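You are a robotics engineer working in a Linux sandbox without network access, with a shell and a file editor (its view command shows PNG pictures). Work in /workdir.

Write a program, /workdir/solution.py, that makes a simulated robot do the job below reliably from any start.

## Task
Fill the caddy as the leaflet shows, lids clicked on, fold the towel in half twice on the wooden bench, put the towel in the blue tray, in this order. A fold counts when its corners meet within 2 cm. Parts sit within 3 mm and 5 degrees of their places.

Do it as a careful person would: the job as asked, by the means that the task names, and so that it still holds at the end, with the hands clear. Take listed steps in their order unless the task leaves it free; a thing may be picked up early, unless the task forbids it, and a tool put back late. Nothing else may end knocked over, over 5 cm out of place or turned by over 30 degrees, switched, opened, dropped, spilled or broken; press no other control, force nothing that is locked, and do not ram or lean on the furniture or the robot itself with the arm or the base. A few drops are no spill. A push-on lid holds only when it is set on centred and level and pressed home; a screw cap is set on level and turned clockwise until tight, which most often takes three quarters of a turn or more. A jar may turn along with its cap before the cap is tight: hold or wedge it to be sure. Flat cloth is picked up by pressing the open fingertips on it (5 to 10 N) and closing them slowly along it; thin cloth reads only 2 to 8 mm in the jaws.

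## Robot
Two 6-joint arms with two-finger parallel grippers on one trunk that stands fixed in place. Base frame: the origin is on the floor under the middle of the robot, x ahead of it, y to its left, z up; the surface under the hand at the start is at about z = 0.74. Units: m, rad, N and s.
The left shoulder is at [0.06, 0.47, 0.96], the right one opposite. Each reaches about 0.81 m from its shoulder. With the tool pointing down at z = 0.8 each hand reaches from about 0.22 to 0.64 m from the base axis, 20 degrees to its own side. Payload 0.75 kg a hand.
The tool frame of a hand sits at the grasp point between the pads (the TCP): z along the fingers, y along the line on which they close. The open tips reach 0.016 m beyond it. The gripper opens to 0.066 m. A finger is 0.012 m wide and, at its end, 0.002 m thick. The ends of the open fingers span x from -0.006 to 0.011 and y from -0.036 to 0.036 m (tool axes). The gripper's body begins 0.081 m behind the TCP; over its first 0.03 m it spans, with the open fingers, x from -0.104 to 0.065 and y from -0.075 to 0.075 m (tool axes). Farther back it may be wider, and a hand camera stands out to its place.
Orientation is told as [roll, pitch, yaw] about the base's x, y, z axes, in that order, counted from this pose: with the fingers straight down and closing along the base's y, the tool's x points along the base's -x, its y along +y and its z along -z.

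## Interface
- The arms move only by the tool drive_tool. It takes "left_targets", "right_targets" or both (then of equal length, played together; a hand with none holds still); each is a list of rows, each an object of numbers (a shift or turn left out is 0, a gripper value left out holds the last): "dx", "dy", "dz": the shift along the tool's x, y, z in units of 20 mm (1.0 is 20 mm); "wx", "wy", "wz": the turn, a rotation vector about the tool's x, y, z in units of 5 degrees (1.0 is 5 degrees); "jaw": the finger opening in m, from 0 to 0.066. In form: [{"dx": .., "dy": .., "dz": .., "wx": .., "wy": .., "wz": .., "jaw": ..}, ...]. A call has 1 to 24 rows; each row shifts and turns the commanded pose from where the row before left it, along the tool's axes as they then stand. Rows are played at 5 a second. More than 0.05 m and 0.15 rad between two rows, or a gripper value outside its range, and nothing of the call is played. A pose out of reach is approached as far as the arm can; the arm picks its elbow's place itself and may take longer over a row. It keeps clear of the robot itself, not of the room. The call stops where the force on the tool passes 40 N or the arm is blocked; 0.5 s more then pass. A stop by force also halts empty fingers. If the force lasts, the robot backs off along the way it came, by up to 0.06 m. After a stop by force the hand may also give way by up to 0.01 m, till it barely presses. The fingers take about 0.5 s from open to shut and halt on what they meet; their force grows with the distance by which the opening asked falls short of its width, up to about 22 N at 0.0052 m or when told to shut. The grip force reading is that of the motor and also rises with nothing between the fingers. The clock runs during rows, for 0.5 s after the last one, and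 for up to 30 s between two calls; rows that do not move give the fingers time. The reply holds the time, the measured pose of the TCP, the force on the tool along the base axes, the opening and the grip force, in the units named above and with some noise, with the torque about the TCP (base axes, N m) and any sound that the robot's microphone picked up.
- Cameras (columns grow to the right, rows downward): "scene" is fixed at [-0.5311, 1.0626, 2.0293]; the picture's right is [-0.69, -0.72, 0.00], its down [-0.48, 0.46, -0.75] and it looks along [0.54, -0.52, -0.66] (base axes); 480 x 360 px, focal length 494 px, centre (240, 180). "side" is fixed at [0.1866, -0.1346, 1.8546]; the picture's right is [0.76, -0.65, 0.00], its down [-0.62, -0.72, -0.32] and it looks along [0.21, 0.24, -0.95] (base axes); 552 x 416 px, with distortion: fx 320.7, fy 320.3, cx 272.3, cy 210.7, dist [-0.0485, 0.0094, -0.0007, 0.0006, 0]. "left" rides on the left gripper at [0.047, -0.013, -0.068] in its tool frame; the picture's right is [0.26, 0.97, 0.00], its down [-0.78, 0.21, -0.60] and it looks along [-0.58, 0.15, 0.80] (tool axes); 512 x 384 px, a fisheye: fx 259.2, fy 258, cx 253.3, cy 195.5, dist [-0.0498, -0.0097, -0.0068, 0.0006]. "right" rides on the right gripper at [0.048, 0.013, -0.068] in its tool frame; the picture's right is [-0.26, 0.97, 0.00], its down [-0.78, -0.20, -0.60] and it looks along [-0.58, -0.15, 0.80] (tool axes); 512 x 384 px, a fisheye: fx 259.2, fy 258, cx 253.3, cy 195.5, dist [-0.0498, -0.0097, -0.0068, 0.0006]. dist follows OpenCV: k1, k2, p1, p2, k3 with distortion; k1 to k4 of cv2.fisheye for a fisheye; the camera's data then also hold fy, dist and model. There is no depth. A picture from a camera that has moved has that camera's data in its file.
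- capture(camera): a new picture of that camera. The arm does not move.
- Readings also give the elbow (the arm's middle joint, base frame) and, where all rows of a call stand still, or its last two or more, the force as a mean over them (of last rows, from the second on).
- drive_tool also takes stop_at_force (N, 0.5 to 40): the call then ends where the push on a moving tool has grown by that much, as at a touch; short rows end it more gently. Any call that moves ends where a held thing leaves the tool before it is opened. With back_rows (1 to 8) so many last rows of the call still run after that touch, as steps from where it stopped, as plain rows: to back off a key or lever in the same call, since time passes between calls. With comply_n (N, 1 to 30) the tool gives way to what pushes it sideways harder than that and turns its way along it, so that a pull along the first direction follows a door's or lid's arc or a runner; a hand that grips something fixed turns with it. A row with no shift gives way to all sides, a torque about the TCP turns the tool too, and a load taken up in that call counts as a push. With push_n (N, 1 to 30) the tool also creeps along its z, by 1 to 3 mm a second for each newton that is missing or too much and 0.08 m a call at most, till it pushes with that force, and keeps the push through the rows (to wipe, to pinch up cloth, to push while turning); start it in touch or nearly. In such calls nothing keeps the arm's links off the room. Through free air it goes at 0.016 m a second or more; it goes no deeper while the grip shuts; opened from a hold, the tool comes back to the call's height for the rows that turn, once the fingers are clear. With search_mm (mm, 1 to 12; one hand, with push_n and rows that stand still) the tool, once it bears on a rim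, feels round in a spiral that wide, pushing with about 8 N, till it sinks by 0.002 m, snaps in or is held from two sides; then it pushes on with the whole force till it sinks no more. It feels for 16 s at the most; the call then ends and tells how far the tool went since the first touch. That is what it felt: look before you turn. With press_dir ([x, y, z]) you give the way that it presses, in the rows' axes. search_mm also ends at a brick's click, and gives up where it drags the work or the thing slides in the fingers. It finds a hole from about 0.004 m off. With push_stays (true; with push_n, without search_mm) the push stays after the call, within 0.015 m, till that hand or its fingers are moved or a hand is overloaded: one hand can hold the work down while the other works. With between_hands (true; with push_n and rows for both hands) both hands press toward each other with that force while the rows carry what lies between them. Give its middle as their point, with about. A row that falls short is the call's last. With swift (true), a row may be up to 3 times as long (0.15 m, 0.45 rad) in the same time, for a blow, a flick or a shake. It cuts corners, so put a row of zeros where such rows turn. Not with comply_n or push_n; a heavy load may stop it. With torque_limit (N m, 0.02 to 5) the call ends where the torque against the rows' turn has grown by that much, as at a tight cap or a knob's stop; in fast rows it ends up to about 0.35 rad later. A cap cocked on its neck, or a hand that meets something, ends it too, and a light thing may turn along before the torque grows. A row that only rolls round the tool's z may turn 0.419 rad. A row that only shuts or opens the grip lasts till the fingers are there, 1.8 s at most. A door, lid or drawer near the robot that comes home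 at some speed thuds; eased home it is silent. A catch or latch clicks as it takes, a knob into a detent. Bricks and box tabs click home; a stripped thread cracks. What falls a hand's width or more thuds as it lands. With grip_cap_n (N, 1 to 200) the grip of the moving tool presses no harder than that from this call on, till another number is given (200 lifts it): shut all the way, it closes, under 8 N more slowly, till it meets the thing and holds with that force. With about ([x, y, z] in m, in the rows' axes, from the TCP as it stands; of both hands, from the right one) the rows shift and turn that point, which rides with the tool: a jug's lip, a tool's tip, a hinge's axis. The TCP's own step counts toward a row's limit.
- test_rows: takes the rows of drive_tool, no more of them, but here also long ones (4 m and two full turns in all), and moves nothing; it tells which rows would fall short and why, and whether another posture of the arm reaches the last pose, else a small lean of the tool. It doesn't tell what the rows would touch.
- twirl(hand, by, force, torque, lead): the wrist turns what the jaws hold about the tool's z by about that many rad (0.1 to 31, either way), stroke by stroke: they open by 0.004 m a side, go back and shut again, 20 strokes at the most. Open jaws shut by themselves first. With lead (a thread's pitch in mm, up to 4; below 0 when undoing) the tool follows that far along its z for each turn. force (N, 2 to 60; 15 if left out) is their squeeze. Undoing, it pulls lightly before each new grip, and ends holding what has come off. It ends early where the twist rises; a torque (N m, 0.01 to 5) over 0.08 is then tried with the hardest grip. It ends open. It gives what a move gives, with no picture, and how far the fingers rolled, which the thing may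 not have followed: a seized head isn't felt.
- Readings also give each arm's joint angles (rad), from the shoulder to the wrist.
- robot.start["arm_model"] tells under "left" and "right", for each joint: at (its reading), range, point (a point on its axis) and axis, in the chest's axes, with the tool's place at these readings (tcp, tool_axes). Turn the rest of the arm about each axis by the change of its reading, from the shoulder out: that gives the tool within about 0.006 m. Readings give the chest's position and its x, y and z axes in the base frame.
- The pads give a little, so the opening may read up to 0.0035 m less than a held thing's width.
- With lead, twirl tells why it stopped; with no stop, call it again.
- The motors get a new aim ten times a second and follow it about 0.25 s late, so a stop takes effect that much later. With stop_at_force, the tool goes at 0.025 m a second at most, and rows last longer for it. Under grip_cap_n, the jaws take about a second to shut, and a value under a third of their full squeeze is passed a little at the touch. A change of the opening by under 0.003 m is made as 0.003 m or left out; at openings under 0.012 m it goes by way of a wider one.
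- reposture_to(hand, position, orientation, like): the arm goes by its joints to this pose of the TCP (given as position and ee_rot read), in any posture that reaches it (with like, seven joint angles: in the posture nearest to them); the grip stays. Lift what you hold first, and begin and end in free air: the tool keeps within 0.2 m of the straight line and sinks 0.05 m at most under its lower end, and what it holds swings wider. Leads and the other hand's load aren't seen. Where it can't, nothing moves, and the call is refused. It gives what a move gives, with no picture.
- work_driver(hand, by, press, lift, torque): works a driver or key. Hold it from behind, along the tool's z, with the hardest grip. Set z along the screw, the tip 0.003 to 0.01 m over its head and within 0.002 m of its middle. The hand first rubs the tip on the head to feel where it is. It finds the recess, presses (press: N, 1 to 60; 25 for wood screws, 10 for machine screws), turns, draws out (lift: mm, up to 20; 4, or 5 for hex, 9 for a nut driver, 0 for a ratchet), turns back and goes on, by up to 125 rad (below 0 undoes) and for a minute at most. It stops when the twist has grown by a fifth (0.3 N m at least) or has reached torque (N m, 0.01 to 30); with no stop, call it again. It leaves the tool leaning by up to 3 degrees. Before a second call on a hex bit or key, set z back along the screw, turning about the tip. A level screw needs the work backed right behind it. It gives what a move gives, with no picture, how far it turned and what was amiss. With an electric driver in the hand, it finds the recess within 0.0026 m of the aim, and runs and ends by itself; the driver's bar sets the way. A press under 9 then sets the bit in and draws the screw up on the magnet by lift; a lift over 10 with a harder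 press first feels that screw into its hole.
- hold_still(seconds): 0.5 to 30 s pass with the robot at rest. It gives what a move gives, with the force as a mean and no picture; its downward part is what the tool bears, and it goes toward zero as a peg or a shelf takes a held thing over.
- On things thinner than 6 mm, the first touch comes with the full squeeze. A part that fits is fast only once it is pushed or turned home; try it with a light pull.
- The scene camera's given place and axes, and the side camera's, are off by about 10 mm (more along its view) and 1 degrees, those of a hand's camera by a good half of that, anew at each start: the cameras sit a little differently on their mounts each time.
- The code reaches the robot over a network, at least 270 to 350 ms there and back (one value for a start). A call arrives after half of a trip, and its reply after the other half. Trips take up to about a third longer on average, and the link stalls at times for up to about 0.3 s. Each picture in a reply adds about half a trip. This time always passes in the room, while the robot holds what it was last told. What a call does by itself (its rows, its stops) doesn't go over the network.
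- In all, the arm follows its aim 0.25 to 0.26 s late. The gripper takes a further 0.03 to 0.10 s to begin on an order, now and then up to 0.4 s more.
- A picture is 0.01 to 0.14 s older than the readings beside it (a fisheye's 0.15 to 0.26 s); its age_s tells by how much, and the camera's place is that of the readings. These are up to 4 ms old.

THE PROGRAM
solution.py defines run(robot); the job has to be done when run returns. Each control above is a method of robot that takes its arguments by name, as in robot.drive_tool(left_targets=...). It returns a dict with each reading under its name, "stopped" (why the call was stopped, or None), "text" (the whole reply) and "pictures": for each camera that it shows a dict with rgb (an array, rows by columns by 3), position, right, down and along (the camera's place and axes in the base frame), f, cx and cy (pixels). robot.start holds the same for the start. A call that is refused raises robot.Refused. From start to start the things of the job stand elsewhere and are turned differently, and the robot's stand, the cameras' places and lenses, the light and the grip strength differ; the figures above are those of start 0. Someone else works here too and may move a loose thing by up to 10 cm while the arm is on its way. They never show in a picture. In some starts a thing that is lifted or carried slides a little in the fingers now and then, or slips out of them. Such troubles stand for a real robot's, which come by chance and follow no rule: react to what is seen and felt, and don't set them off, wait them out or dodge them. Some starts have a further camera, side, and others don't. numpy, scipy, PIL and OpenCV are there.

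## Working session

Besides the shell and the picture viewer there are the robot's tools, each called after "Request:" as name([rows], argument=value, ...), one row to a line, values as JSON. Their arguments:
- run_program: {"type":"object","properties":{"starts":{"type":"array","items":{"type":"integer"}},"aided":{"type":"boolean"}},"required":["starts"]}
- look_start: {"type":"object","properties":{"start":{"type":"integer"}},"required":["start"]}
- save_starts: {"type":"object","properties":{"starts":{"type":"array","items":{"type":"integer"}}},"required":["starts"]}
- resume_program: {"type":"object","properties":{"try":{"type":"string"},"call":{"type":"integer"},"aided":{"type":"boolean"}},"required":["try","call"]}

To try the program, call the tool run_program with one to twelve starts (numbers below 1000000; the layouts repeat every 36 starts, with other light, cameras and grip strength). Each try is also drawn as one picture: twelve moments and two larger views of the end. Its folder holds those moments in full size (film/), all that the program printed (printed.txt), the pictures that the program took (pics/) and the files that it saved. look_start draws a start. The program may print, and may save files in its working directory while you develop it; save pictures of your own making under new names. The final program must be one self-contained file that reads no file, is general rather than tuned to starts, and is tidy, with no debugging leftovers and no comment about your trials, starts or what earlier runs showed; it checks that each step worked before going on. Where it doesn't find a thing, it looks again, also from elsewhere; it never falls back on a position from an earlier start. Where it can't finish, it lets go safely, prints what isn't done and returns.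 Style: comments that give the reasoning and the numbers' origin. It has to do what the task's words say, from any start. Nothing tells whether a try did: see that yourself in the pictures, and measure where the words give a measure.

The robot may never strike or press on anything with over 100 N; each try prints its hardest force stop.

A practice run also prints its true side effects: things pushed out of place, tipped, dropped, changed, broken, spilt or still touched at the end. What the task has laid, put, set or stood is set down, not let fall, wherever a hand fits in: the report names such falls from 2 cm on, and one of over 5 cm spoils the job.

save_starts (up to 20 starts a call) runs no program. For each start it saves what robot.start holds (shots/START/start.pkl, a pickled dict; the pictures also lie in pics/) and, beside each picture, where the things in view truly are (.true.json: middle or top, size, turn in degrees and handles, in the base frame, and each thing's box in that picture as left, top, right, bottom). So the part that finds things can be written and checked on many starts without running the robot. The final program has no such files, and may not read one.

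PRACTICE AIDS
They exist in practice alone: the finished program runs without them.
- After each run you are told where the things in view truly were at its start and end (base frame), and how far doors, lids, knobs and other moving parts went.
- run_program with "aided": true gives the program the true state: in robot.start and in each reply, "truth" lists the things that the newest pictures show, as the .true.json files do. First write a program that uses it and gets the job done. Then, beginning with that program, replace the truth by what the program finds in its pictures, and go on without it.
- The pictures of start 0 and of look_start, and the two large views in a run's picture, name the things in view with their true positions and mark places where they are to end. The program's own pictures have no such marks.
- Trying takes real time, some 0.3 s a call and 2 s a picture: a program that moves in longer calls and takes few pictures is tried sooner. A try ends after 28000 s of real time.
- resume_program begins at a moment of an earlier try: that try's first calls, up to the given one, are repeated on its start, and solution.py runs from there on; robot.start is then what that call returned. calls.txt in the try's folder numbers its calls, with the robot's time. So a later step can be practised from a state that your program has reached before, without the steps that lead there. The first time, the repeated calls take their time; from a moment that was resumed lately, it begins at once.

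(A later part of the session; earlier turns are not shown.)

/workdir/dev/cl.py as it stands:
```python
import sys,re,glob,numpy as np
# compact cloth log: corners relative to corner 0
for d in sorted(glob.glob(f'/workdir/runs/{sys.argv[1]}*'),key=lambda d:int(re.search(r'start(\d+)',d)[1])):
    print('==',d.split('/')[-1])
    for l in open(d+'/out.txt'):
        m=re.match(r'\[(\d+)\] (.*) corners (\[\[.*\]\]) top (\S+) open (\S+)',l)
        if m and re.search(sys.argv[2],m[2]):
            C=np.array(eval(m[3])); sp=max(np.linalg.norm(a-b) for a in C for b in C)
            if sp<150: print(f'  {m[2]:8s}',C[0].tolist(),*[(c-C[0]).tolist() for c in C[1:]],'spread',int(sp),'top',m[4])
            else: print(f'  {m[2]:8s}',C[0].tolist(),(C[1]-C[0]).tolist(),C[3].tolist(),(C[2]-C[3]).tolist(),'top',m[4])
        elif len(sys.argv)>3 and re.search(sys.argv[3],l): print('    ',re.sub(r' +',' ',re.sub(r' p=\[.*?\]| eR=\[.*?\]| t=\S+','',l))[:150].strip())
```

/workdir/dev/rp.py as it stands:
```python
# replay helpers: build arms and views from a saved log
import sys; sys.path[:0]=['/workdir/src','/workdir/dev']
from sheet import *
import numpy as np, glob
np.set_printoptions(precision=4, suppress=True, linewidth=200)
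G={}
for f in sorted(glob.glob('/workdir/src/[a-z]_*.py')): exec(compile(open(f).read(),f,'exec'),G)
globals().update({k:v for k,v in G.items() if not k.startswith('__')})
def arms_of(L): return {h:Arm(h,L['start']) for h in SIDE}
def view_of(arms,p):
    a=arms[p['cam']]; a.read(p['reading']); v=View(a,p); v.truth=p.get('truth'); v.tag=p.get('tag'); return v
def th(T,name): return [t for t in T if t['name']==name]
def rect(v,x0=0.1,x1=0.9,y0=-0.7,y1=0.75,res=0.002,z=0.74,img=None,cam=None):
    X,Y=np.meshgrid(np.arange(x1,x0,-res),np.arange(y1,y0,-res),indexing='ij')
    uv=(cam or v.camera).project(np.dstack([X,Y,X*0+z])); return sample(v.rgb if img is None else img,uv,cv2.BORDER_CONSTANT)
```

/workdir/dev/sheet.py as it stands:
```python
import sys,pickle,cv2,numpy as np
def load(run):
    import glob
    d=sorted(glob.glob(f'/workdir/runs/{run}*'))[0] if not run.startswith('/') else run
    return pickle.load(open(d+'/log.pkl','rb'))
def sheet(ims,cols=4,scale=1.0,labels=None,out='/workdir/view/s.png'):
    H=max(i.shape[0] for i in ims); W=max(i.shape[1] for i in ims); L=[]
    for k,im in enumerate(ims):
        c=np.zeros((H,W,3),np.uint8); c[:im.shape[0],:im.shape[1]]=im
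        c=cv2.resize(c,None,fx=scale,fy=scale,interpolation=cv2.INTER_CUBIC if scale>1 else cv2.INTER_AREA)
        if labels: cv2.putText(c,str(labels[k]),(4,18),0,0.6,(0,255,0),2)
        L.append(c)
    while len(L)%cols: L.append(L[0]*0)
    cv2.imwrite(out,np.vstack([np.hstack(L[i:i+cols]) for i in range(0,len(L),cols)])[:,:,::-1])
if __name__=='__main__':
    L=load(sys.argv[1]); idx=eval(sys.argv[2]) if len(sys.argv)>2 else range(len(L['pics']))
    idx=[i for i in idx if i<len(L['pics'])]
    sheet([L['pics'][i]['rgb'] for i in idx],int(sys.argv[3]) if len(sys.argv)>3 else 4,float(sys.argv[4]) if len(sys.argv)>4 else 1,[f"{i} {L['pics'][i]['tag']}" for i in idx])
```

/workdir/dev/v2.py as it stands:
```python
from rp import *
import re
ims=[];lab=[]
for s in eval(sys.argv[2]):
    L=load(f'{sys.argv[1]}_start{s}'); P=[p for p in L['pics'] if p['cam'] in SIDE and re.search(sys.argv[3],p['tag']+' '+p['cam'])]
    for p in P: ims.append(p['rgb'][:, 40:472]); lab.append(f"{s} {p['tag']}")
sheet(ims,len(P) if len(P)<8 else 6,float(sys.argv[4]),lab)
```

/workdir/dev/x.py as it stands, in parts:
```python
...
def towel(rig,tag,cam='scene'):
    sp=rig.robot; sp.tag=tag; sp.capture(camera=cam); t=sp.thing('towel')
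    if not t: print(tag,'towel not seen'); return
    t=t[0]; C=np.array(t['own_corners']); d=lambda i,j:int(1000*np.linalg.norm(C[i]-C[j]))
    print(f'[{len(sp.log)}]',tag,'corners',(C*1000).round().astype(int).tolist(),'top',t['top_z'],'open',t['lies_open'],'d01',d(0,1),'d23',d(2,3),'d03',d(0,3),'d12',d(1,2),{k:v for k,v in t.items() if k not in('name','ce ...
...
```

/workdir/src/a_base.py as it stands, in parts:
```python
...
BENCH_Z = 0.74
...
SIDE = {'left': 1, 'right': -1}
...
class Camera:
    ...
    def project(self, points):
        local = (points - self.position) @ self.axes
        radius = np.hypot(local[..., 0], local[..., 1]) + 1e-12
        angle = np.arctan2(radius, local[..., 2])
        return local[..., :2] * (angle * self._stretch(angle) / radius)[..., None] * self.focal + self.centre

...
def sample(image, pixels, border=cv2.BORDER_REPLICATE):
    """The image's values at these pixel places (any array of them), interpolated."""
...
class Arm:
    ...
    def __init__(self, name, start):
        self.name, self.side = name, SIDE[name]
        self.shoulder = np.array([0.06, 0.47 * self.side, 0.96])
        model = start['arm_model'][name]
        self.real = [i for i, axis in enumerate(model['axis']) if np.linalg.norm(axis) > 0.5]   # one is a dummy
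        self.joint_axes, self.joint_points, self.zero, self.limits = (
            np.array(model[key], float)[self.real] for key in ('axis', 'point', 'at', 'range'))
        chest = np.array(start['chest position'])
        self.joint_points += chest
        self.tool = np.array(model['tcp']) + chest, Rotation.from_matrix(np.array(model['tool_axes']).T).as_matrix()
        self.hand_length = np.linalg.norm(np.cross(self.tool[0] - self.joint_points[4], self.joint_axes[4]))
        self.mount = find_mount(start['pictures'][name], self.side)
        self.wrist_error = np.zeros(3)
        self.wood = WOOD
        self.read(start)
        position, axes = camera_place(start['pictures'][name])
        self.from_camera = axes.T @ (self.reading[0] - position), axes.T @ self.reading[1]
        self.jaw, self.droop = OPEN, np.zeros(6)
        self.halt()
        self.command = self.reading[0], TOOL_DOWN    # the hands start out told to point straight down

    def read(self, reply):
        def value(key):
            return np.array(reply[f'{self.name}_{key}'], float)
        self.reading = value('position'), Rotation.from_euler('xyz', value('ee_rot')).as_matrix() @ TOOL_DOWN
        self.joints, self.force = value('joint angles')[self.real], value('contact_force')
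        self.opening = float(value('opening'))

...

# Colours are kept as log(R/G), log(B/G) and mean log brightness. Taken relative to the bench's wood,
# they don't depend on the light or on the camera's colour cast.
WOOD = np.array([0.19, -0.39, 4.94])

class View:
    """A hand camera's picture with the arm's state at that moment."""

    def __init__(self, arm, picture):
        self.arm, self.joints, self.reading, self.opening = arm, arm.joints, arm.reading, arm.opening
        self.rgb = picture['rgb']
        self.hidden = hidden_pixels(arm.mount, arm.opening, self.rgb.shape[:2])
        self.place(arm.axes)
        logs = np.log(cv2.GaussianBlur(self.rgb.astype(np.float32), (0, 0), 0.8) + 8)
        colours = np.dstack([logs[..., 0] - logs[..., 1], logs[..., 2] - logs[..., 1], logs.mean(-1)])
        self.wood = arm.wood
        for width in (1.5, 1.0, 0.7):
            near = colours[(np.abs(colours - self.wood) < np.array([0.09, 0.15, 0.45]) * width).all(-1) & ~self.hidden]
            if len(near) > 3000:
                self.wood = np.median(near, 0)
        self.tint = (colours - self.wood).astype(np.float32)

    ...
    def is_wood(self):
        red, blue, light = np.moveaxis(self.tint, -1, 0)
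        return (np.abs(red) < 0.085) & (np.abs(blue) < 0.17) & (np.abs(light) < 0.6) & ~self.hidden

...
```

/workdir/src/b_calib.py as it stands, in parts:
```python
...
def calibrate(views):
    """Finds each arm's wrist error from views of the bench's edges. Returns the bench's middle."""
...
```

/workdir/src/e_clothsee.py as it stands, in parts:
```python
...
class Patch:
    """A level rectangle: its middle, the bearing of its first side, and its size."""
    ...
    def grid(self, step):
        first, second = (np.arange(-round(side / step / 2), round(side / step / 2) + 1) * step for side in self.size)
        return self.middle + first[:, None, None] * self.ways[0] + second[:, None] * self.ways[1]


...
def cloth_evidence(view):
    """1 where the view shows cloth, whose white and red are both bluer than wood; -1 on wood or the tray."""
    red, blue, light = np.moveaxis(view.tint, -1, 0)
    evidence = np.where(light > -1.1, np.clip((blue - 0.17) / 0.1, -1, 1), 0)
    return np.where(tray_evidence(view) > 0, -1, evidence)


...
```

Request:
run_program(starts=[0,36,72,108,144], aided=true)

```text
start 0: the program ran to its end; ended at 111 s after 56 calls; force stops 0; side effects: none; picture: runs/014_start0/film.png
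truly, at the start (base frame, m): topping caddy middle [0.378, 0.372, 0.755], turned -93.0 degrees; syrup bottle middle [0.579, 0.334, 0.799], turned -173.0 degrees; oil bottle middle [0.547, 0.628, 0.799], turned -78.0 degrees; sugar shaker middle [0.42, 0.554, 0.772], turned -99.0 degrees; cocoa shaker middle [0.645, 0.557, 0.772], turned 7.0 degrees; bottle lid middle [0.398, 0.484, 0.757], turned -155.0 degrees; bottle lid middle [0.356, 0.554, 0.757], turned 43.0 degrees; shaker lid middle [0.754, 0.345, 0.747], turned -170.0 degrees; shaker lid middle [0.609, 0.406, 0.747], turned -11.0 degrees; towel middle [0.452, 0.054, 0.741], its own corners [[0.286, -0.179, 0.741], [0.604, -0.183, 0.741], [0.611, 0.279, 0.741], [0.294, 0.282, 0.743]], 100% lying open; wooden bench top [0.56, 0.05, 0.74], turned -90.0 degrees; blue tray top [0.415, -0.315, 0.745], turned -90.0 degrees; blue tray middle [0.415, -0.315, 0.755], turned -90.0 degrees
truly, at the end (base frame, m): topping caddy middle [0.378, 0.372, 0.755], turned -93.0 degrees; syrup bottle middle [0.579, 0.334, 0.799], turned -173.0 degrees; oil bottle middle [0.547, 0.628, 0.799], turned -78.0 degrees; sugar shaker middle [0.42, 0.554, 0.772], turned -99.0 degrees; cocoa shaker middle [0.645, 0.557, 0.772], turned 7.0 degrees; bottle lid middle [0.398, 0.484, 0.757], turned -155.0 degrees; bottle lid middle [0.356, 0.554, 0.757], turned 43.0 degrees; shaker lid middle [0.754, 0.345, 0.747], turned -170.0 degrees; shaker lid middle [0.609, 0.406, 0.747], turned -11.0 degrees; towel middle [0.369, -0.021, 0.745], its own corners [[0.438, 0.083, 0.747], [0.445, 0.085, 0.746], [0.446, 0.094, 0.742], [0.446, 0.088, 0.741]], 27% lying open; wooden bench top [0.56, 0.05, 0.74], turned -90.0 degrees; blue tray top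 [0.415, -0.315, 0.745], turned -90.0 degrees; blue tray middle [0.415, -0.315, 0.755], turned -90.0 degrees

start 36: the program ran to its end; ended at 110 s after 56 calls; force stops 0; side effects: none; picture: runs/014_start36/film.png
truly, at the start (base frame, m): topping caddy middle [0.378, 0.372, 0.755], turned -93.0 degrees; syrup bottle middle [0.579, 0.334, 0.799], turned -173.0 degrees; oil bottle middle [0.546, 0.628, 0.799], turned -78.0 degrees; sugar shaker middle [0.42, 0.554, 0.772], turned -99.0 degrees; cocoa shaker middle [0.645, 0.557, 0.772], turned 7.0 degrees; bottle lid middle [0.398, 0.484, 0.757], turned -155.0 degrees; bottle lid middle [0.355, 0.554, 0.757], turned 43.0 degrees; shaker lid middle [0.754, 0.345, 0.747], turned -170.0 degrees; shaker lid middle [0.609, 0.406, 0.747], turned -11.0 degrees; towel middle [0.452, 0.054, 0.741], its own corners [[0.286, -0.179, 0.741], [0.604, -0.183, 0.741], [0.611, 0.279, 0.741], [0.294, 0.282, 0.743]], 100% lying open; wooden bench top [0.56, 0.05, 0.74], turned -90.0 degrees; blue tray top [0.415, -0.315, 0.745], turned -90.0 degrees; blue tray middle [0.415, -0.315, 0.755], turned -90.0 degrees
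truly, at the end (base frame, m): topping caddy middle [0.378, 0.372, 0.755], turned -93.0 degrees; syrup bottle middle [0.579, 0.334, 0.799], turned -173.0 degrees; oil bottle middle [0.546, 0.628, 0.799], turned -78.0 degrees; sugar shaker middle [0.42, 0.554, 0.772], turned -99.0 degrees; cocoa shaker middle [0.645, 0.557, 0.772], turned 7.0 degrees; bottle lid middle [0.398, 0.484, 0.757], turned -155.0 degrees; bottle lid middle [0.355, 0.554, 0.757], turned 43.0 degrees; shaker lid middle [0.754, 0.345, 0.747], turned -170.0 degrees; shaker lid middle [0.609, 0.406, 0.747], turned -11.0 degrees; towel middle [0.365, 0.024, 0.745], its own corners [[0.437, 0.12, 0.747], [0.447, 0.122, 0.746], [0.448, 0.14, 0.742], [0.447, 0.135, 0.741]], 28% lying open; wooden bench top [0.56, 0.05, 0.74], turned -90.0 degrees; blue tray top [0.415, -0.315, 0.745], turned -90.0 degrees; blue tray middle [0.415, -0.315, 0.755], turned -90.0 degrees

start 72: the program ran to its end; ended at 110 s after 57 calls; force stops 0; side effects: none; picture: runs/014_start72/film.png
truly, at the start (base frame, m): topping caddy middle [0.378, 0.372, 0.755], turned -93.0 degrees; syrup bottle middle [0.579, 0.334, 0.799], turned -173.0 degrees; oil bottle middle [0.546, 0.628, 0.799], turned -78.0 degrees; sugar shaker middle [0.42, 0.554, 0.772], turned -99.0 degrees; cocoa shaker middle [0.645, 0.557, 0.772], turned 7.0 degrees; bottle lid middle [0.398, 0.484, 0.757], turned -155.0 degrees; bottle lid middle [0.355, 0.554, 0.757], turned 43.0 degrees; shaker lid middle [0.754, 0.345, 0.747], turned -170.0 degrees; shaker lid middle [0.609, 0.406, 0.747], turned -11.0 degrees; towel middle [0.452, 0.054, 0.741], its own corners [[0.286, -0.179, 0.741], [0.604, -0.183, 0.741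], [0.611, 0.279, 0.741], [0.294, 0.282, 0.743]], 100% lying open; wooden bench top [0.56, 0.05, 0.74], turned -90.0 degrees; blue tray top [0.415, -0.315, 0.745], turned -90.0 degrees; blue tray middle [0.415, -0.315, 0.755], turned -90.0 degrees
truly, at the end (base frame, m): topping caddy middle [0.378, 0.372, 0.755], turned -93.0 degrees; syrup bottle middle [0.579, 0.334, 0.799], turned -173.0 degrees; oil bottle middle [0.546, 0.628, 0.799], turned -78.0 degrees; sugar shaker middle [0.42, 0.554, 0.772], turned -99.0 degrees; cocoa shaker middle [0.645, 0.557, 0.772], turned 7.0 degrees; bottle lid middle [0.398, 0.484, 0.757], turned -155.0 degrees; bottle lid middle [0.355, 0.554, 0.757], turned 43.0 degrees; shaker lid middle [0.754, 0.345, 0.747], turned -170.0 degrees; shaker lid middle [0.609, 0.406, 0.747], turned -11.0 degrees; towel middle [0.399, 0.048, 0.746], its own corners [[0.462, 0.127, 0.758], [0.457, 0.158, 0.764], [0.464, 0.169, 0.742], [0.463, 0.166, 0.741]], 27% lying open; wooden bench top [0.56, 0.05, 0.74], turned -90.0 degrees; blue tray top [0.415, -0.315, 0.745], turned -90.0 degrees; blue tray middle [0.415, -0.315, 0.755], turned -90.0 degrees; topping set leaflet middle [0.769, 0.044, 0.873], turned -84.0 degrees

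start 108: the program crashed; ended at 16 s after 10 calls; force stops 0; side effects: none; picture: runs/014_start108/film.png
truly, at the start (base frame, m): topping caddy middle [0.378, 0.372, 0.755], turned -93.0 degrees; syrup bottle middle [0.579, 0.334, 0.799], turned -173.0 degrees; oil bottle middle [0.546, 0.628, 0.799], turned -78.0 degrees; sugar shaker middle [0.42, 0.554, 0.772], turned -99.0 degrees; cocoa shaker middle [0.645, 0.557, 0.772], turned 7.0 degrees; bottle lid middle [0.398, 0.484, 0.757], turned -155.0 degrees; bottle lid middle [0.355, 0.554, 0.757], turned 43.0 degrees; shaker lid middle [0.754, 0.345, 0.747], turned -170.0 degrees; shaker lid middle [0.609, 0.406, 0.747], turned -11.0 degrees; towel middle [0.452, 0.054, 0.741], its own corners [[0.286, -0.179, 0.741], [0.604, -0.183, 0.741], [0.611, 0.279, 0.741], [0.294, 0.282, 0.743]], 100% lying open; wooden bench top [0.56, 0.05, 0.74], turned -90.0 degrees; blue tray top [0.415, -0.315, 0.745], turned -90.0 degrees; blue tray middle [0.415, -0.315, 0.755], turned -90.0 degrees; topping set leaflet middle [0.769, 0.044, 0.873], turned -84.0 degrees
truly, at the end (base frame, m): topping caddy middle [0.378, 0.372, 0.755], turned -93.0 degrees; syrup bottle middle [0.579, 0.334, 0.799], turned -173.0 degrees; oil bottle middle [0.546, 0.628, 0.799], turned -78.0 degrees; sugar shaker middle [0.42, 0.554, 0.772], turned -99.0 degrees; cocoa shaker middle [0.645, 0.557, 0.772], turned 7.0 degrees; bottle lid middle [0.398, 0.484, 0.757], turned -155.0 degrees; bottle lid middle [0.355, 0.554, 0.757], turned 43.0 degrees; shaker lid middle [0.754, 0.345, 0.747], turned -170.0 degrees; shaker lid middle [0.609, 0.406, 0.747], turned -11.0 degrees; towel middle [0.452, 0.054,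 0.741], its own corners [[0.286, -0.179, 0.741], [0.604, -0.183, 0.741], [0.611, 0.279, 0.741], [0.294, 0.282, 0.743]], 100% lying open; wooden bench top [0.56, 0.05, 0.74], turned -90.0 degrees; blue tray top [0.415, -0.315, 0.745], turned -90.0 degrees; blue tray middle [0.415, -0.315, 0.755], turned -90.0 degrees; topping set leaflet middle [0.769, 0.044, 0.873], turned -84.0 degrees
Traceback (most recent call last):
  File "solution.py", line 5, in run
    C=fold1(rig); u=unit((C[3]+C[2]-C[0]-C[1])*[1,1,0]); f=np.cross(u,UP); rim=rig.tray.middle[1]+0.108
  File "<string>", line 43, in fold1
AttributeError: 'NoneType' object has no attribute 'ways'

start 144: the program crashed; ended at 91 s after 48 calls; force stops 0; side effects: none; picture: runs/014_start144/film.png
truly, at the start (base frame, m): topping caddy middle [0.378, 0.372, 0.755], turned -93.0 degrees; syrup bottle middle [0.579, 0.334, 0.799], turned -173.0 degrees; oil bottle middle [0.546, 0.628, 0.799], turned -78.0 degrees; sugar shaker middle [0.42, 0.554, 0.772], turned -99.0 degrees; cocoa shaker middle [0.645, 0.557, 0.772], turned 7.0 degrees; bottle lid middle [0.398, 0.484, 0.757], turned -155.0 degrees; bottle lid middle [0.355, 0.554, 0.757], turned 43.0 degrees; shaker lid middle [0.754, 0.345, 0.747], turned -170.0 degrees; shaker lid middle [0.609, 0.406, 0.747], turned -11.0 degrees; towel middle [0.452, 0.054, 0.741], its own corners [[0.286, -0.179, 0.741], [0.604, -0.183, 0.741], [0.611, 0.279, 0.741], [0.294, 0.282, 0.743]], 100% lying open; wooden bench top [0.56, 0.05, 0.74], turned -90.0 degrees; blue tray top [0.415, -0.315, 0.745], turned -90.0 degrees; blue tray middle [0.415, -0.315, 0.755], turned -90.0 degrees
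truly, at the end (base frame, m): topping caddy middle [0.378, 0.372, 0.755], turned -93.0 degrees; syrup bottle middle [0.579, 0.334, 0.799], turned -173.0 degrees; oil bottle middle [0.546, 0.628, 0.799], turned -78.0 degrees; sugar shaker middle [0.42, 0.554, 0.772], turned -99.0 degrees; cocoa shaker middle [0.645, 0.557, 0.772], turned 7.0 degrees; bottle lid middle [0.398, 0.484, 0.757], turned -155.0 degrees; bottle lid middle [0.355, 0.554, 0.757], turned 43.0 degrees; shaker lid middle [0.754, 0.345, 0.747], turned -170.0 degrees; shaker lid middle [0.609, 0.406, 0.747], turned -11.0 degrees; towel middle [0.369, 0.053, 0.742], its own corners [[0.438, -0.184, 0.742], [0.447, -0.177, 0.741], [0.444, 0.281, 0.742], [0.444, 0.276, 0.741]], 53% lying open; wooden bench top [0.56, 0.05, 0.74], turned -90.0 degrees; blue tray top [0.415, -0.315, 0.745], turned -90.0 degrees; blue tray middle [0.415, -0.315, 0.755], turned -90.0 degrees; topping set leaflet middle [0.769, 0.044, 0.873], turned -84.0 degrees
Traceback (most recent call last):
  File "solution.py", line 33, in run
    print(rig.play(path),rig.text[-300:]); rig.play({a:[(*a.goal,0.0)]*5 for a in path}); snap(rig,'hanging',L,R)
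          ~~~~~~~~^^^^^^
  File "/workdir/src/a_base.py", line 401, in play
    if self.call('drive_tool', **rows, **options)['stopped'] or 'out of reach' in self.text:
       ~~~~~~~~~^^^^^^^^^^^^^^^^^^^^^^^^^^^^^^^^^
  File "/workdir/src/a_base.py", line 387, in call
    reply = getattr(self.robot, control)(**arguments)
  File "<string>", line 13, in f
Refused: row 1 steps farther than a row can; nothing moved
```

```bash
cd /workdir; python dev/cl.py 014 'fold|pinched|up|near|laid|open|hang|ready|both' 'shut r|target|STOP|short|stretch|True|False|hand' | cut -c1-200; python dev/v2.py 014 '(0,36,72,108)' 'up|near|laid|open|fold 2' 0.75
```

```text
== 014_start0
     [21] shut r e=[-2.1 -1.8 -0.1] F=[-2. -0.2 8.7] jaw=0.0023
  ready    [499, -172, 771] [15, 15, -8] [496, 267, 768] [13, 7, 5] top 0.929
  laid     [439, -188, 742] [9, 9, 0] [446, 272, 741] [0, 6, 1] top 0.771
  fold 1   [439, -188, 742] [8, 8, 0] [445, 271, 741] [0, 6, 1] top 0.756
     [37] shut r e=[-2.7 1.6 0. ] F=[4.1 4.4 8.9] jaw=0.0061
  pinched  [420, -198, 754] [10, 2, 2] [445, 255, 741] [-1, 6, 1] top 0.778
  up       [420, -260, 940] [8, -2, 5] [446, 88, 741] [-1, 6, 1] top 0.968
     target [0.3703 0.0493 0.7415]
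  near     [424, -31, 813] [5, -4, 5] [446, 88, 741] [-1, 6, 1] top 0.848
  laid     [430, 11, 752] [7, 1, 2] [16, 83, -10] [16, 77, -11] spread 85 top 0.777
  open     [435, 21, 755] [8, 53, 14] [11, 73, -13] [11, 67, -14] spread 74 top 0.773
  fold 2   [438, 83, 747] [7, 2, -1] [8, 11, -5] [8, 5, -6] spread 14 top 0.764
== 014_start36
     [21] shut r e=[-1.1 -1.9 0.1] F=[2.2 2.3 9.1] jaw=0.0022
  ready    [494, -169, 774] [14, 15, -8] [495, 271, 769] [18, 9, 6] top 0.93
  laid     [440, -186, 741] [8, 8, 0] [443, 274, 741] [1, 4, 1] top 0.77
  fold 1   [439, -186, 741] [9, 7, 0] [442, 273, 741] [1, 5, 1] top 0.757
     [37] STOPPED stopped in row 10 (right hand): the held thing left the tool; the commanded pose is now the measured one
     [37] shut r e=[ 0.8 -3.3 -0.1] F=[2.4 2. 2.8] jaw=0.0126
  pinched  [426, -194, 758] [10, 0, 3] [441, 254, 741] [1, 5, 1] top 0.783
  up       [416, -251, 934] [9, -2, 4] [442, 100, 741] [1, 5, 1] top 0.965
     target [0.3676 0.0473 0.7415]
  near     [415, -34, 810] [8, -4, 7] [442, 100, 741] [1, 5, 1] top 0.839
  laid     [429, 12, 748] [8, 2, 5] [14, 94, -6] [14, 89, -7] spread 95 top 0.772
  open     [437, 21, 748] [6, 39, 27] [6, 85, -6] [5, 80, -7] spread 85 top 0.775
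  fold 2   [437, 120, 747] [10, 2, -1] [11, 20, -5] [10, 15, -6] spread 23 top 0.767
== 014_start72
     [21] shut r e=[-2.5 -0.8 0. ] F=[3.5 4.8 7.4] jaw=0.0024
  ready    [497, -169, 771] [14, 14, -8] [497, 271, 769] [17, 8, 5] top 0.929
  laid     [440, -185, 742] [8, 9, 0] [443, 276, 741] [0, 4, 1] top 0.774
  fold 1   [437, -183, 742] [9, 9, 0] [442, 278, 741] [1, 5, 1] top 0.757
     [37] shut r e=[-1.4 1. 0.1] F=[0.3 1.4 7.4] jaw=0.0045
  pinched  [428, -167, 766] [2, -9, 7] [446, 261, 741] [1, 4, 2] top 0.784
  up       [431, -218, 954] [4, -9, 7] [458, 108, 741] [1, 3, 2] top 0.97
     target [0.4084 0.0676 0.742 ]
  near     [445, 11, 833] [0, -13, 6] [14, 100, -91] [13, 97, -92] spread 149 top 0.849
  laid     [441, 46, 767] [0, -13, 5] [18, 66, -24] [16, 62, -26] spread 86 top 0.783
  open     [444, 46, 772] [2, -6, 13] [14, 66, -29] [13, 62, -31] spread 84 top 0.785
  fold 2   [462, 127, 758] [-5, 31, 6] [2, 42, -16] [1, 39, -17] spread 44 top 0.782
== 014_start108
== 014_start144
     [21] shut r e=[ 1. -1.1 -0.1] F=[3.4 4.5 9.1] jaw=0.002
  ready    [493, -168, 774] [12, 14, -8] [508, 274, 767] [13, 6, 6] top 0.931
  laid     [438, -184, 742] [9, 7, -1] [444, 276, 741] [0, 5, 1] top 0.776
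  fold 1   [438, -184, 742] [9, 7, -1] [444, 276, 741] [0, 5, 1] top 0.757
     stretch 0.5519877840246691 0.5376673653039188
     [34] right hand out of reach, approached as far as the arm can: row 12 (row 12: joint 6 at its end (1 is at the shoulder); short by 0.003 m and 0.105
     False out of reach, approached as far as the arm can: row 12 (row 12: joint 6 at its end (1 is at the shoulder); short by 0.003 m and 0.105 rad)
     [34] near hand r e=[0. 0. 0.] F=[-4.4 -6.6 -0.5] jaw=0.0546
     True ng: 0.0546
     [35] far hand l e=[-2.8 -1.3 -2.4] F=[-8.6 10.1 1.4] jaw=0.0547
  both     [438, -184, 742] [9, 7, -1] [444, 276, 741] [0, 5, 1] top 0.757
     [39] right hand out of reach, approached as far as the arm can: row 1 (row 1: joint 6 at its end (1 is at the shoulder); short by 0.016 m and 0.087 ra
     [40] right hand out of reach, approached as far as the arm can: row 1 (row 1: joint 6 at its end (1 is at the shoulder); short by 0.012 m and 0.07 rad
     [41] right hand out of reach, approached as far as the arm can: row 1 (row 1: joint 6 at its end (1 is at the shoulder); short by 0.008 m and 0.052 ra
     [42] right hand out of reach, approached as far as the arm can: row 1 (row 1: joint 6 at its end (1 is at the shoulder); short by 0.007 m and 0.035 ra
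     [43] shut r e=[-0.2 -0.5 -0.8] F=[0.5 0.1 1.7] jaw=0.0
     [44] right hand out of reach, approached as far as the arm can: row 2 (row 2: joint 6 at its end (1 is at the shoulder); short by 0.01 m and 0.017 rad
  pinched  [438, -184, 742] [9, 7, -1] [444, 276, 741] [0, 5, 1] top 0.757Traceback (most recent call last):
  File "/workdir/dev/v2.py", line 7, in <module>
    sheet(ims,len(P) if len(P)<8 else 6,float(sys.argv[4]),lab)
    ~~~~~^^^^^^^^^^^^^^^^^^^^^^^^^^^^^^^^^^^^^^^^^^^^^^^^^^^^^^
  File "/workdir/dev/sheet.py", line 13, in sheet
    while len(L)%cols: L.append(L[0]*0)
          ~~~~~~^~~~~
ZeroDivisionError: integer modulo by zero
```

View /workdir/view/s.png

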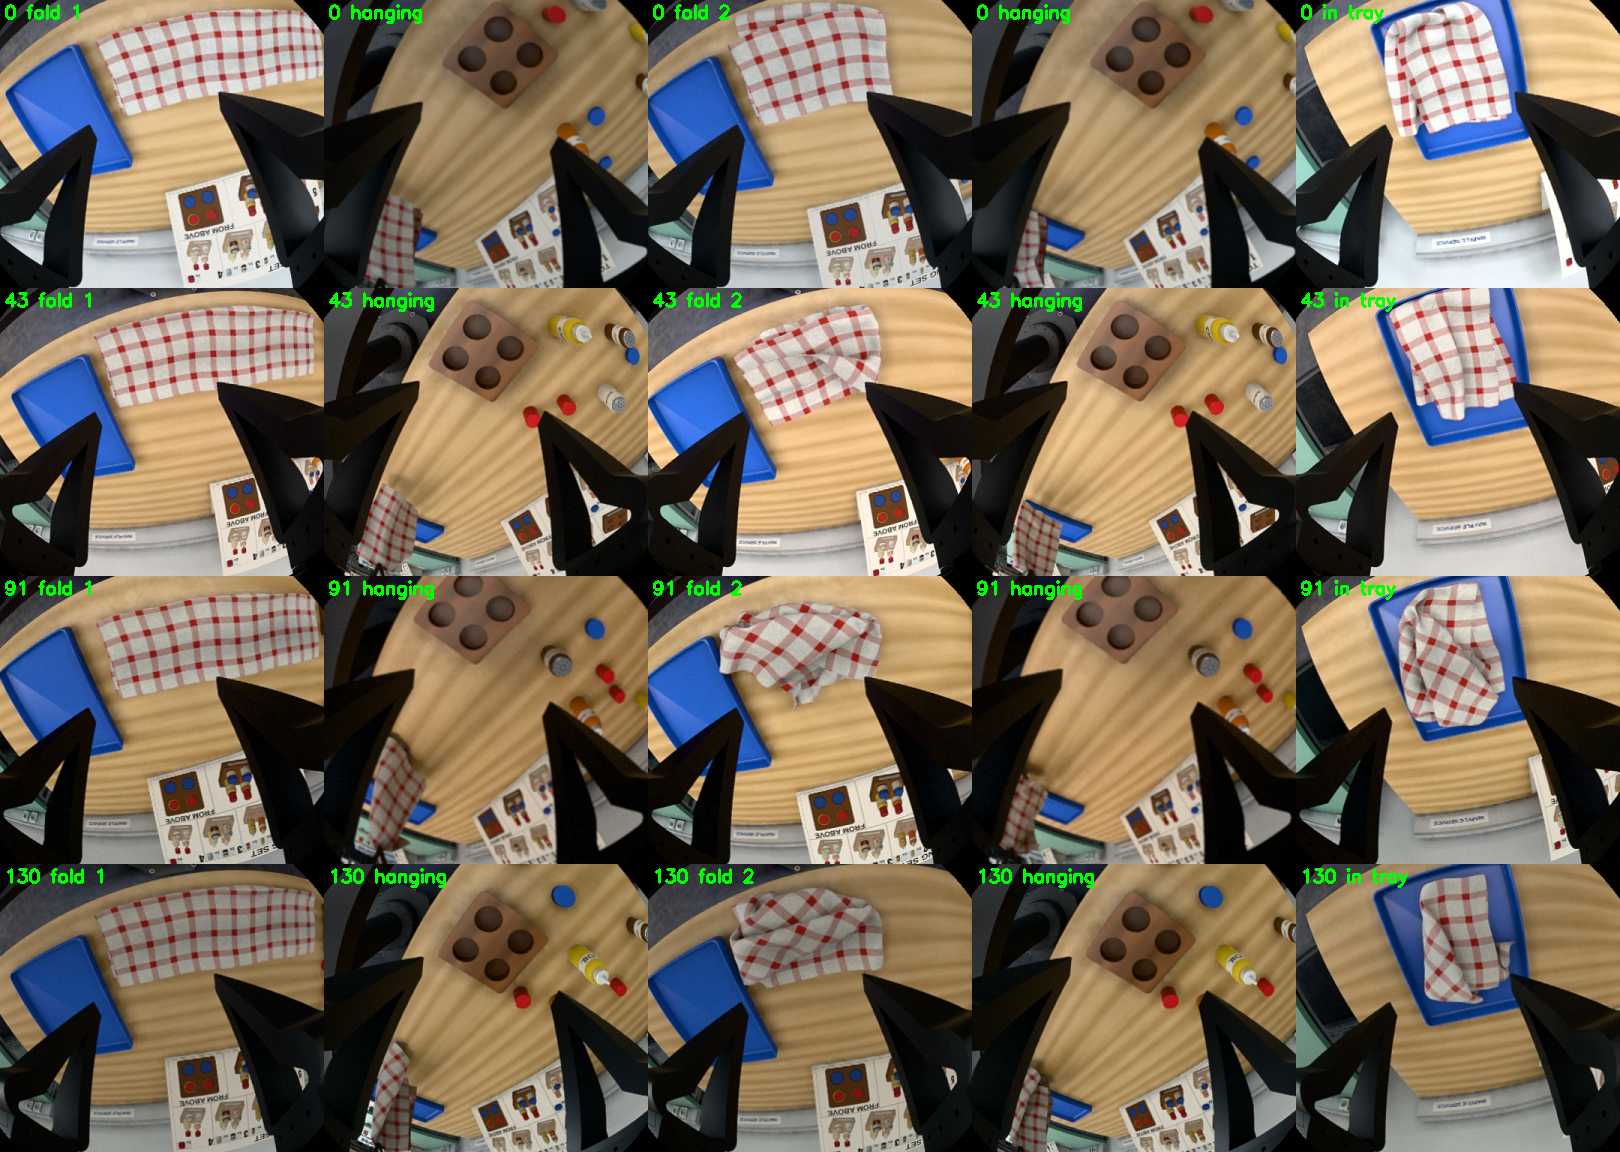

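```bash
cd /workdir; python dev/v2.py 014 '(0,36,72)' 'up|near|laid|open|fold 2' 0.72
```

```text
(no output)
```

View /workdir/view/s.png

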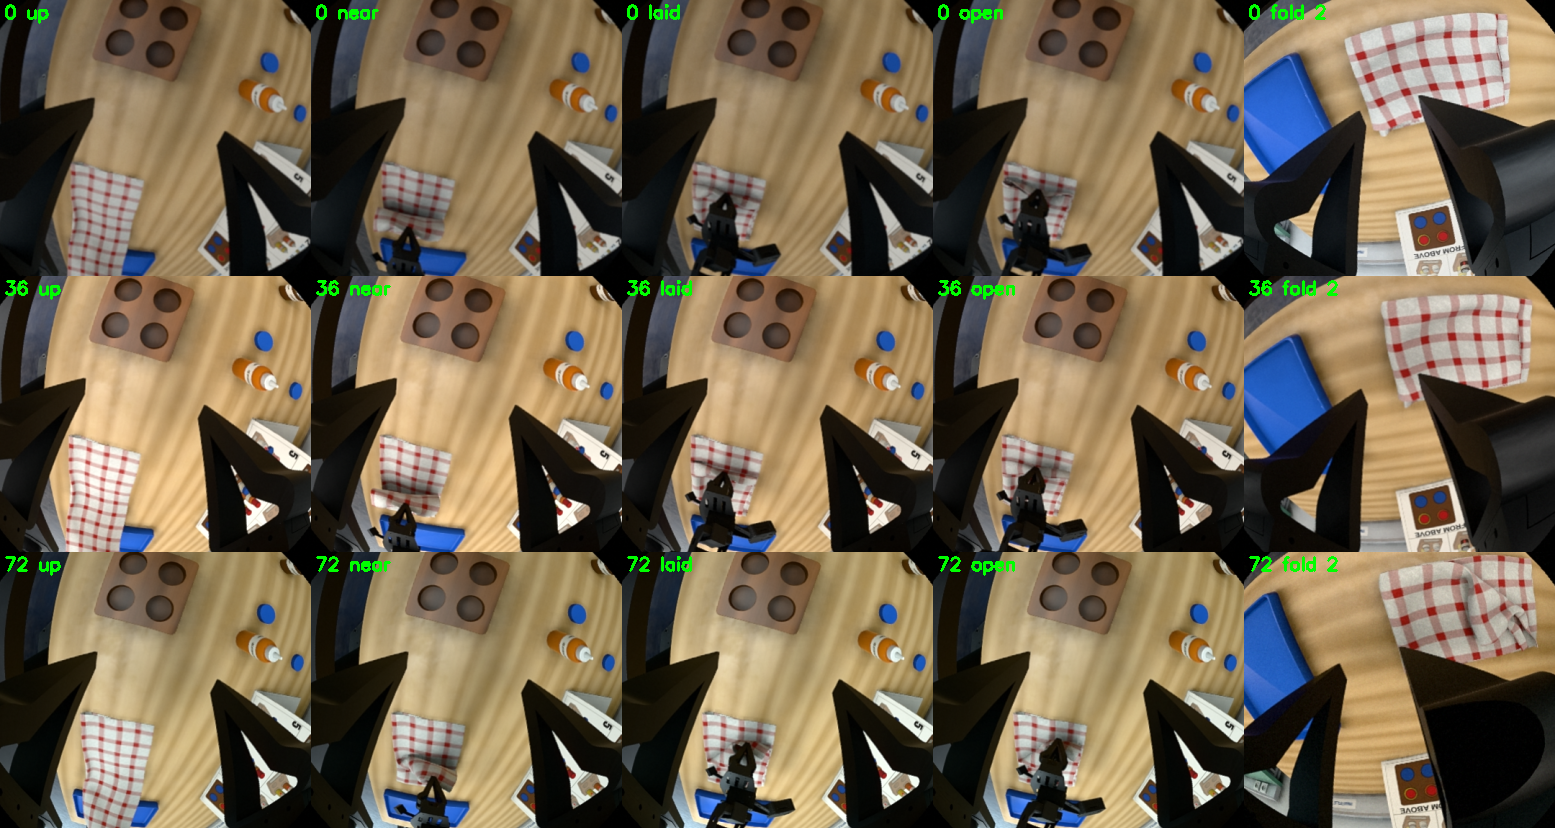

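```bash
cd /workdir/dev; cat > g3.py <<'E'
from rp import *
L=load(sys.argv[1]); A=arms_of(L); V=[view_of(A,p) for p in L['pics'][:6]]; b=calibrate(V); print(b,[np.degrees(a.wrist_error).round(1) for a in A.values()])
C=np.array(th(L['start']['truth'],'towel')[0]['own_corners']); P=Patch(C.mean(0),0,TOWEL*0.9).grid(0.004)
for v in V:
    t=v.at(P,v.tint).reshape(-1,3); t=t[(t!=0).any(1)]; print(v.arm.name,v.wood,len(t),np.percentile(t,[10,50,90],axis=0).round(2).tolist() if len(t) else '')
sheet([v.rgb for v in V]+[np.repeat((cloth_evidence(v)*127+128).astype(np.uint8)[...,None],3,2) for v in V],6,0.5)
E
python g3.py 014_start108
```

```text
[0.5625 0.0553 0.74  ] [array([ 2.1, -0.4,  1.9]), array([-0.4,  1. ,  0.2])]
left [ 0.1759 -0.3318  4.9978] 5271 [[-0.18, 0.3, -0.04], [-0.08, 0.31, 0.23], [0.19, 0.32, 0.37]]
right [ 0.2291 -0.1463  5.1691] 3090 [[-0.01, -0.01, -0.37], [0.09, 0.0, -0.1], [0.35, 0.01, 0.04]]
left [ 0.1763 -0.3355  4.8852] 3778 [[-0.17, 0.31, 0.05], [-0.08, 0.32, 0.3], [0.12, 0.33, 0.42]]
right [ 0.2157 -0.1592  5.2175] 1606 [[0.01, 0.01, -0.27], [0.1, 0.02, -0.05], [0.3, 0.03, 0.06]]
left [ 0.1801 -0.3289  4.9332] 7399 [[-0.18, 0.3, 0.01], [-0.09, 0.31, 0.27], [0.15, 0.32, 0.41]]
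right [ 0.2236 -0.151   5.1221] 7425 [[0.0, -0.01, -0.29], [0.09, 0.01, -0.05], [0.3, 0.02, 0.09]]
```

View /workdir/view/s.png

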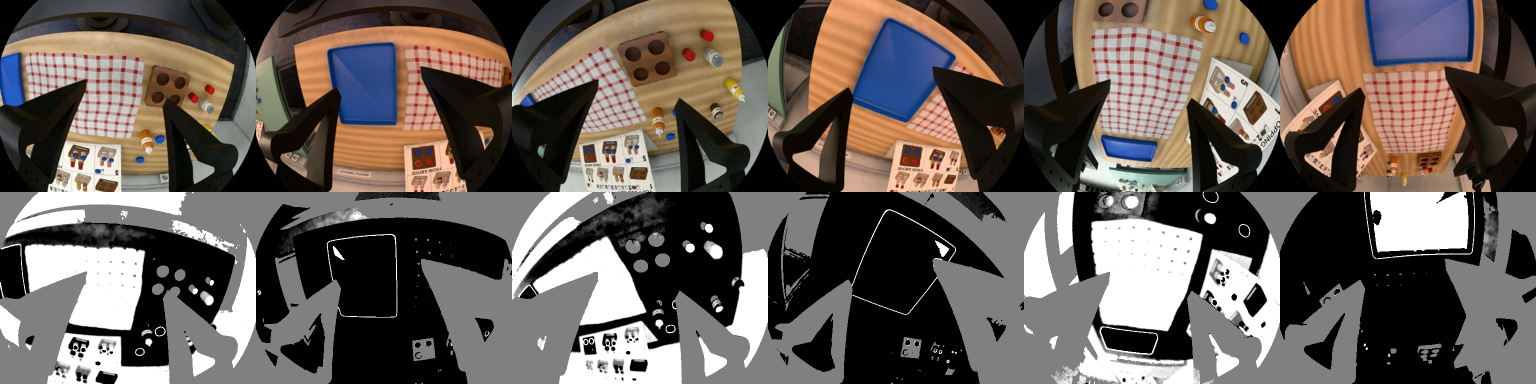

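```bash
cd /workdir; python - <<'E'
s=open('src/a_base.py').read()
old=s[s.index("# Colours are kept as"):s.index("class View:")]
new='''def wood_colour(colours):
    """The yellowest of the common colours on the bench: the towel, tray and leaflet are all bluer than wood."""
    blues = np.arange(-1.2, 0.4, 0.01)
    shares = np.array([np.mean(np.abs(colours[:, 1] - blue) < 0.05) for blue in blues])
    first = np.argmax(shares > min(0.12, 0.9 * shares.max()))
    blue = blues[first + np.argmax(shares[first:first + 15])]
    return np.median(colours[np.abs(colours[:, 1] - blue) < 0.08], 0)


'''
s=s.replace(old,new)
s=s.replace('''    """A hand camera's picture with the arm's state at that moment."""
''','''    """A hand camera's picture with the arm's state at that moment.

    Its tint holds log(R/G), log(B/G) and the mean log brightness, all relative to the bench's wood,
    so that they don't depend on the light or on the camera's colour cast.
    """
''')
s=s.replace('''        self.wood = arm.wood
        for width in (1.5, 1.0, 0.7):
''','''        if arm.wood is None:
            bench = self.camera.project(np.mgrid[0.3:0.8:0.005, -0.58:0.6:0.005, BENCH_Z:1].reshape(3, -1).T)
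            shown = sample((~self.hidden).astype(np.float32), bench, cv2.BORDER_CONSTANT) > 0.99
            arm.wood = wood_colour(sample(colours, bench[shown]))
        self.wood = arm.wood
        for width in (1.3, 1.0, 0.7):
''')
s=s.replace("self.wood = WOOD\n","self.wood = None\n")
open('src/a_base.py','w').write(s)
E
cd dev; cat > g4.py <<'E'
from rp import *
import os
for d in sorted(glob.glob('/workdir/runs/01[0-4]*')):
    L=load(d.split('/')[-1]); A=arms_of(L); P=[p for p in L['pics'] if p['cam'] in SIDE][:2]; V=[view_of(A,p) for p in P]
    print(d[-13:],*[f"{v.arm.wood.round(2)} {v.is_wood().mean():.2f}" for v in V])
E
python g4.py
```

```text
ns/010_start0 [ 0.18 -0.36  4.78] 0.20 [ 0.16 -0.3   5.21] 0.19
s/010_start19 [ 0.19 -0.41  4.81] 0.21 [ 0.2  -0.41  4.93] 0.20
s/010_start22 [ 0.19 -0.39  4.94] 0.19 [ 0.17 -0.35  5.01] 0.16
ns/010_start3 [ 0.19 -0.4   5.03] 0.20 [ 0.25 -0.42  4.96] 0.17
s/010_start34 [ 0.22 -0.47  4.92] 0.18 [ 0.21 -0.42  5.09] 0.16
ns/010_start7 [ 0.2  -0.35  5.15] 0.17 [ 0.18 -0.35  4.93] 0.18
ns/011_start0 [ 0.18 -0.36  4.78] 0.20 [ 0.16 -0.3   5.2 ] 0.19
s/011_start36 [ 0.2  -0.37  4.97] 0.19 [ 0.2  -0.36  5.02] 0.19
s/011_start72 [ 0.14 -0.38  5.01] 0.19 [ 0.2 -0.4  5. ] 0.19
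ns/012_start0 [ 0.18 -0.36  4.78] 0.20 [ 0.16 -0.3   5.21] 0.19
/012_start108 [ 0.19 -0.37  4.92] 0.19 [ 0.4  -0.47  4.9 ] 0.19
/012_start144 [ 0.21 -0.41  5.03] 0.20 [ 0.17 -0.37  5.14] 0.19
/012_start180 [ 0.19 -0.37  4.68] 0.19 [ 0.22 -0.34  4.95] 0.18
s/012_start36 [ 0.2  -0.37  4.97] 0.19 [ 0.2  -0.36  5.02] 0.19
s/012_start72 [ 0.14 -0.38  5.01] 0.19 [ 0.2 -0.4  5. ] 0.19
ns/013_start0 [ 0.18 -0.36  4.78] 0.20 [ 0.16 -0.3   5.2 ] 0.19
/013_start130 [ 0.19 -0.41  4.86] 0.21 [ 0.19 -0.38  4.86] 0.18
s/013_start43 [ 0.2  -0.36  5.  ] 0.19 [ 0.2  -0.34  5.1 ] 0.18
s/013_start91 [ 0.24 -0.43  4.76] 0.22 [ 0.19 -0.39  5.04] 0.21
ns/014_start0 [ 0.18 -0.36  4.78] 0.20 [ 0.16 -0.3   5.2 ] 0.19
/014_start108 [ 0.19 -0.37  4.92] 0.19 [ 0.41 -0.47  4.9 ] 0.19
/014_start144 [ 0.21 -0.41  5.04] 0.20 [ 0.17 -0.37  5.14] 0.19
s/014_start36 [ 0.2  -0.37  4.97] 0.19 [ 0.2  -0.36  5.02] 0.19
s/014_start72 [ 0.14 -0.38  5.01] 0.19 [ 0.2 -0.4  5. ] 0.19
```

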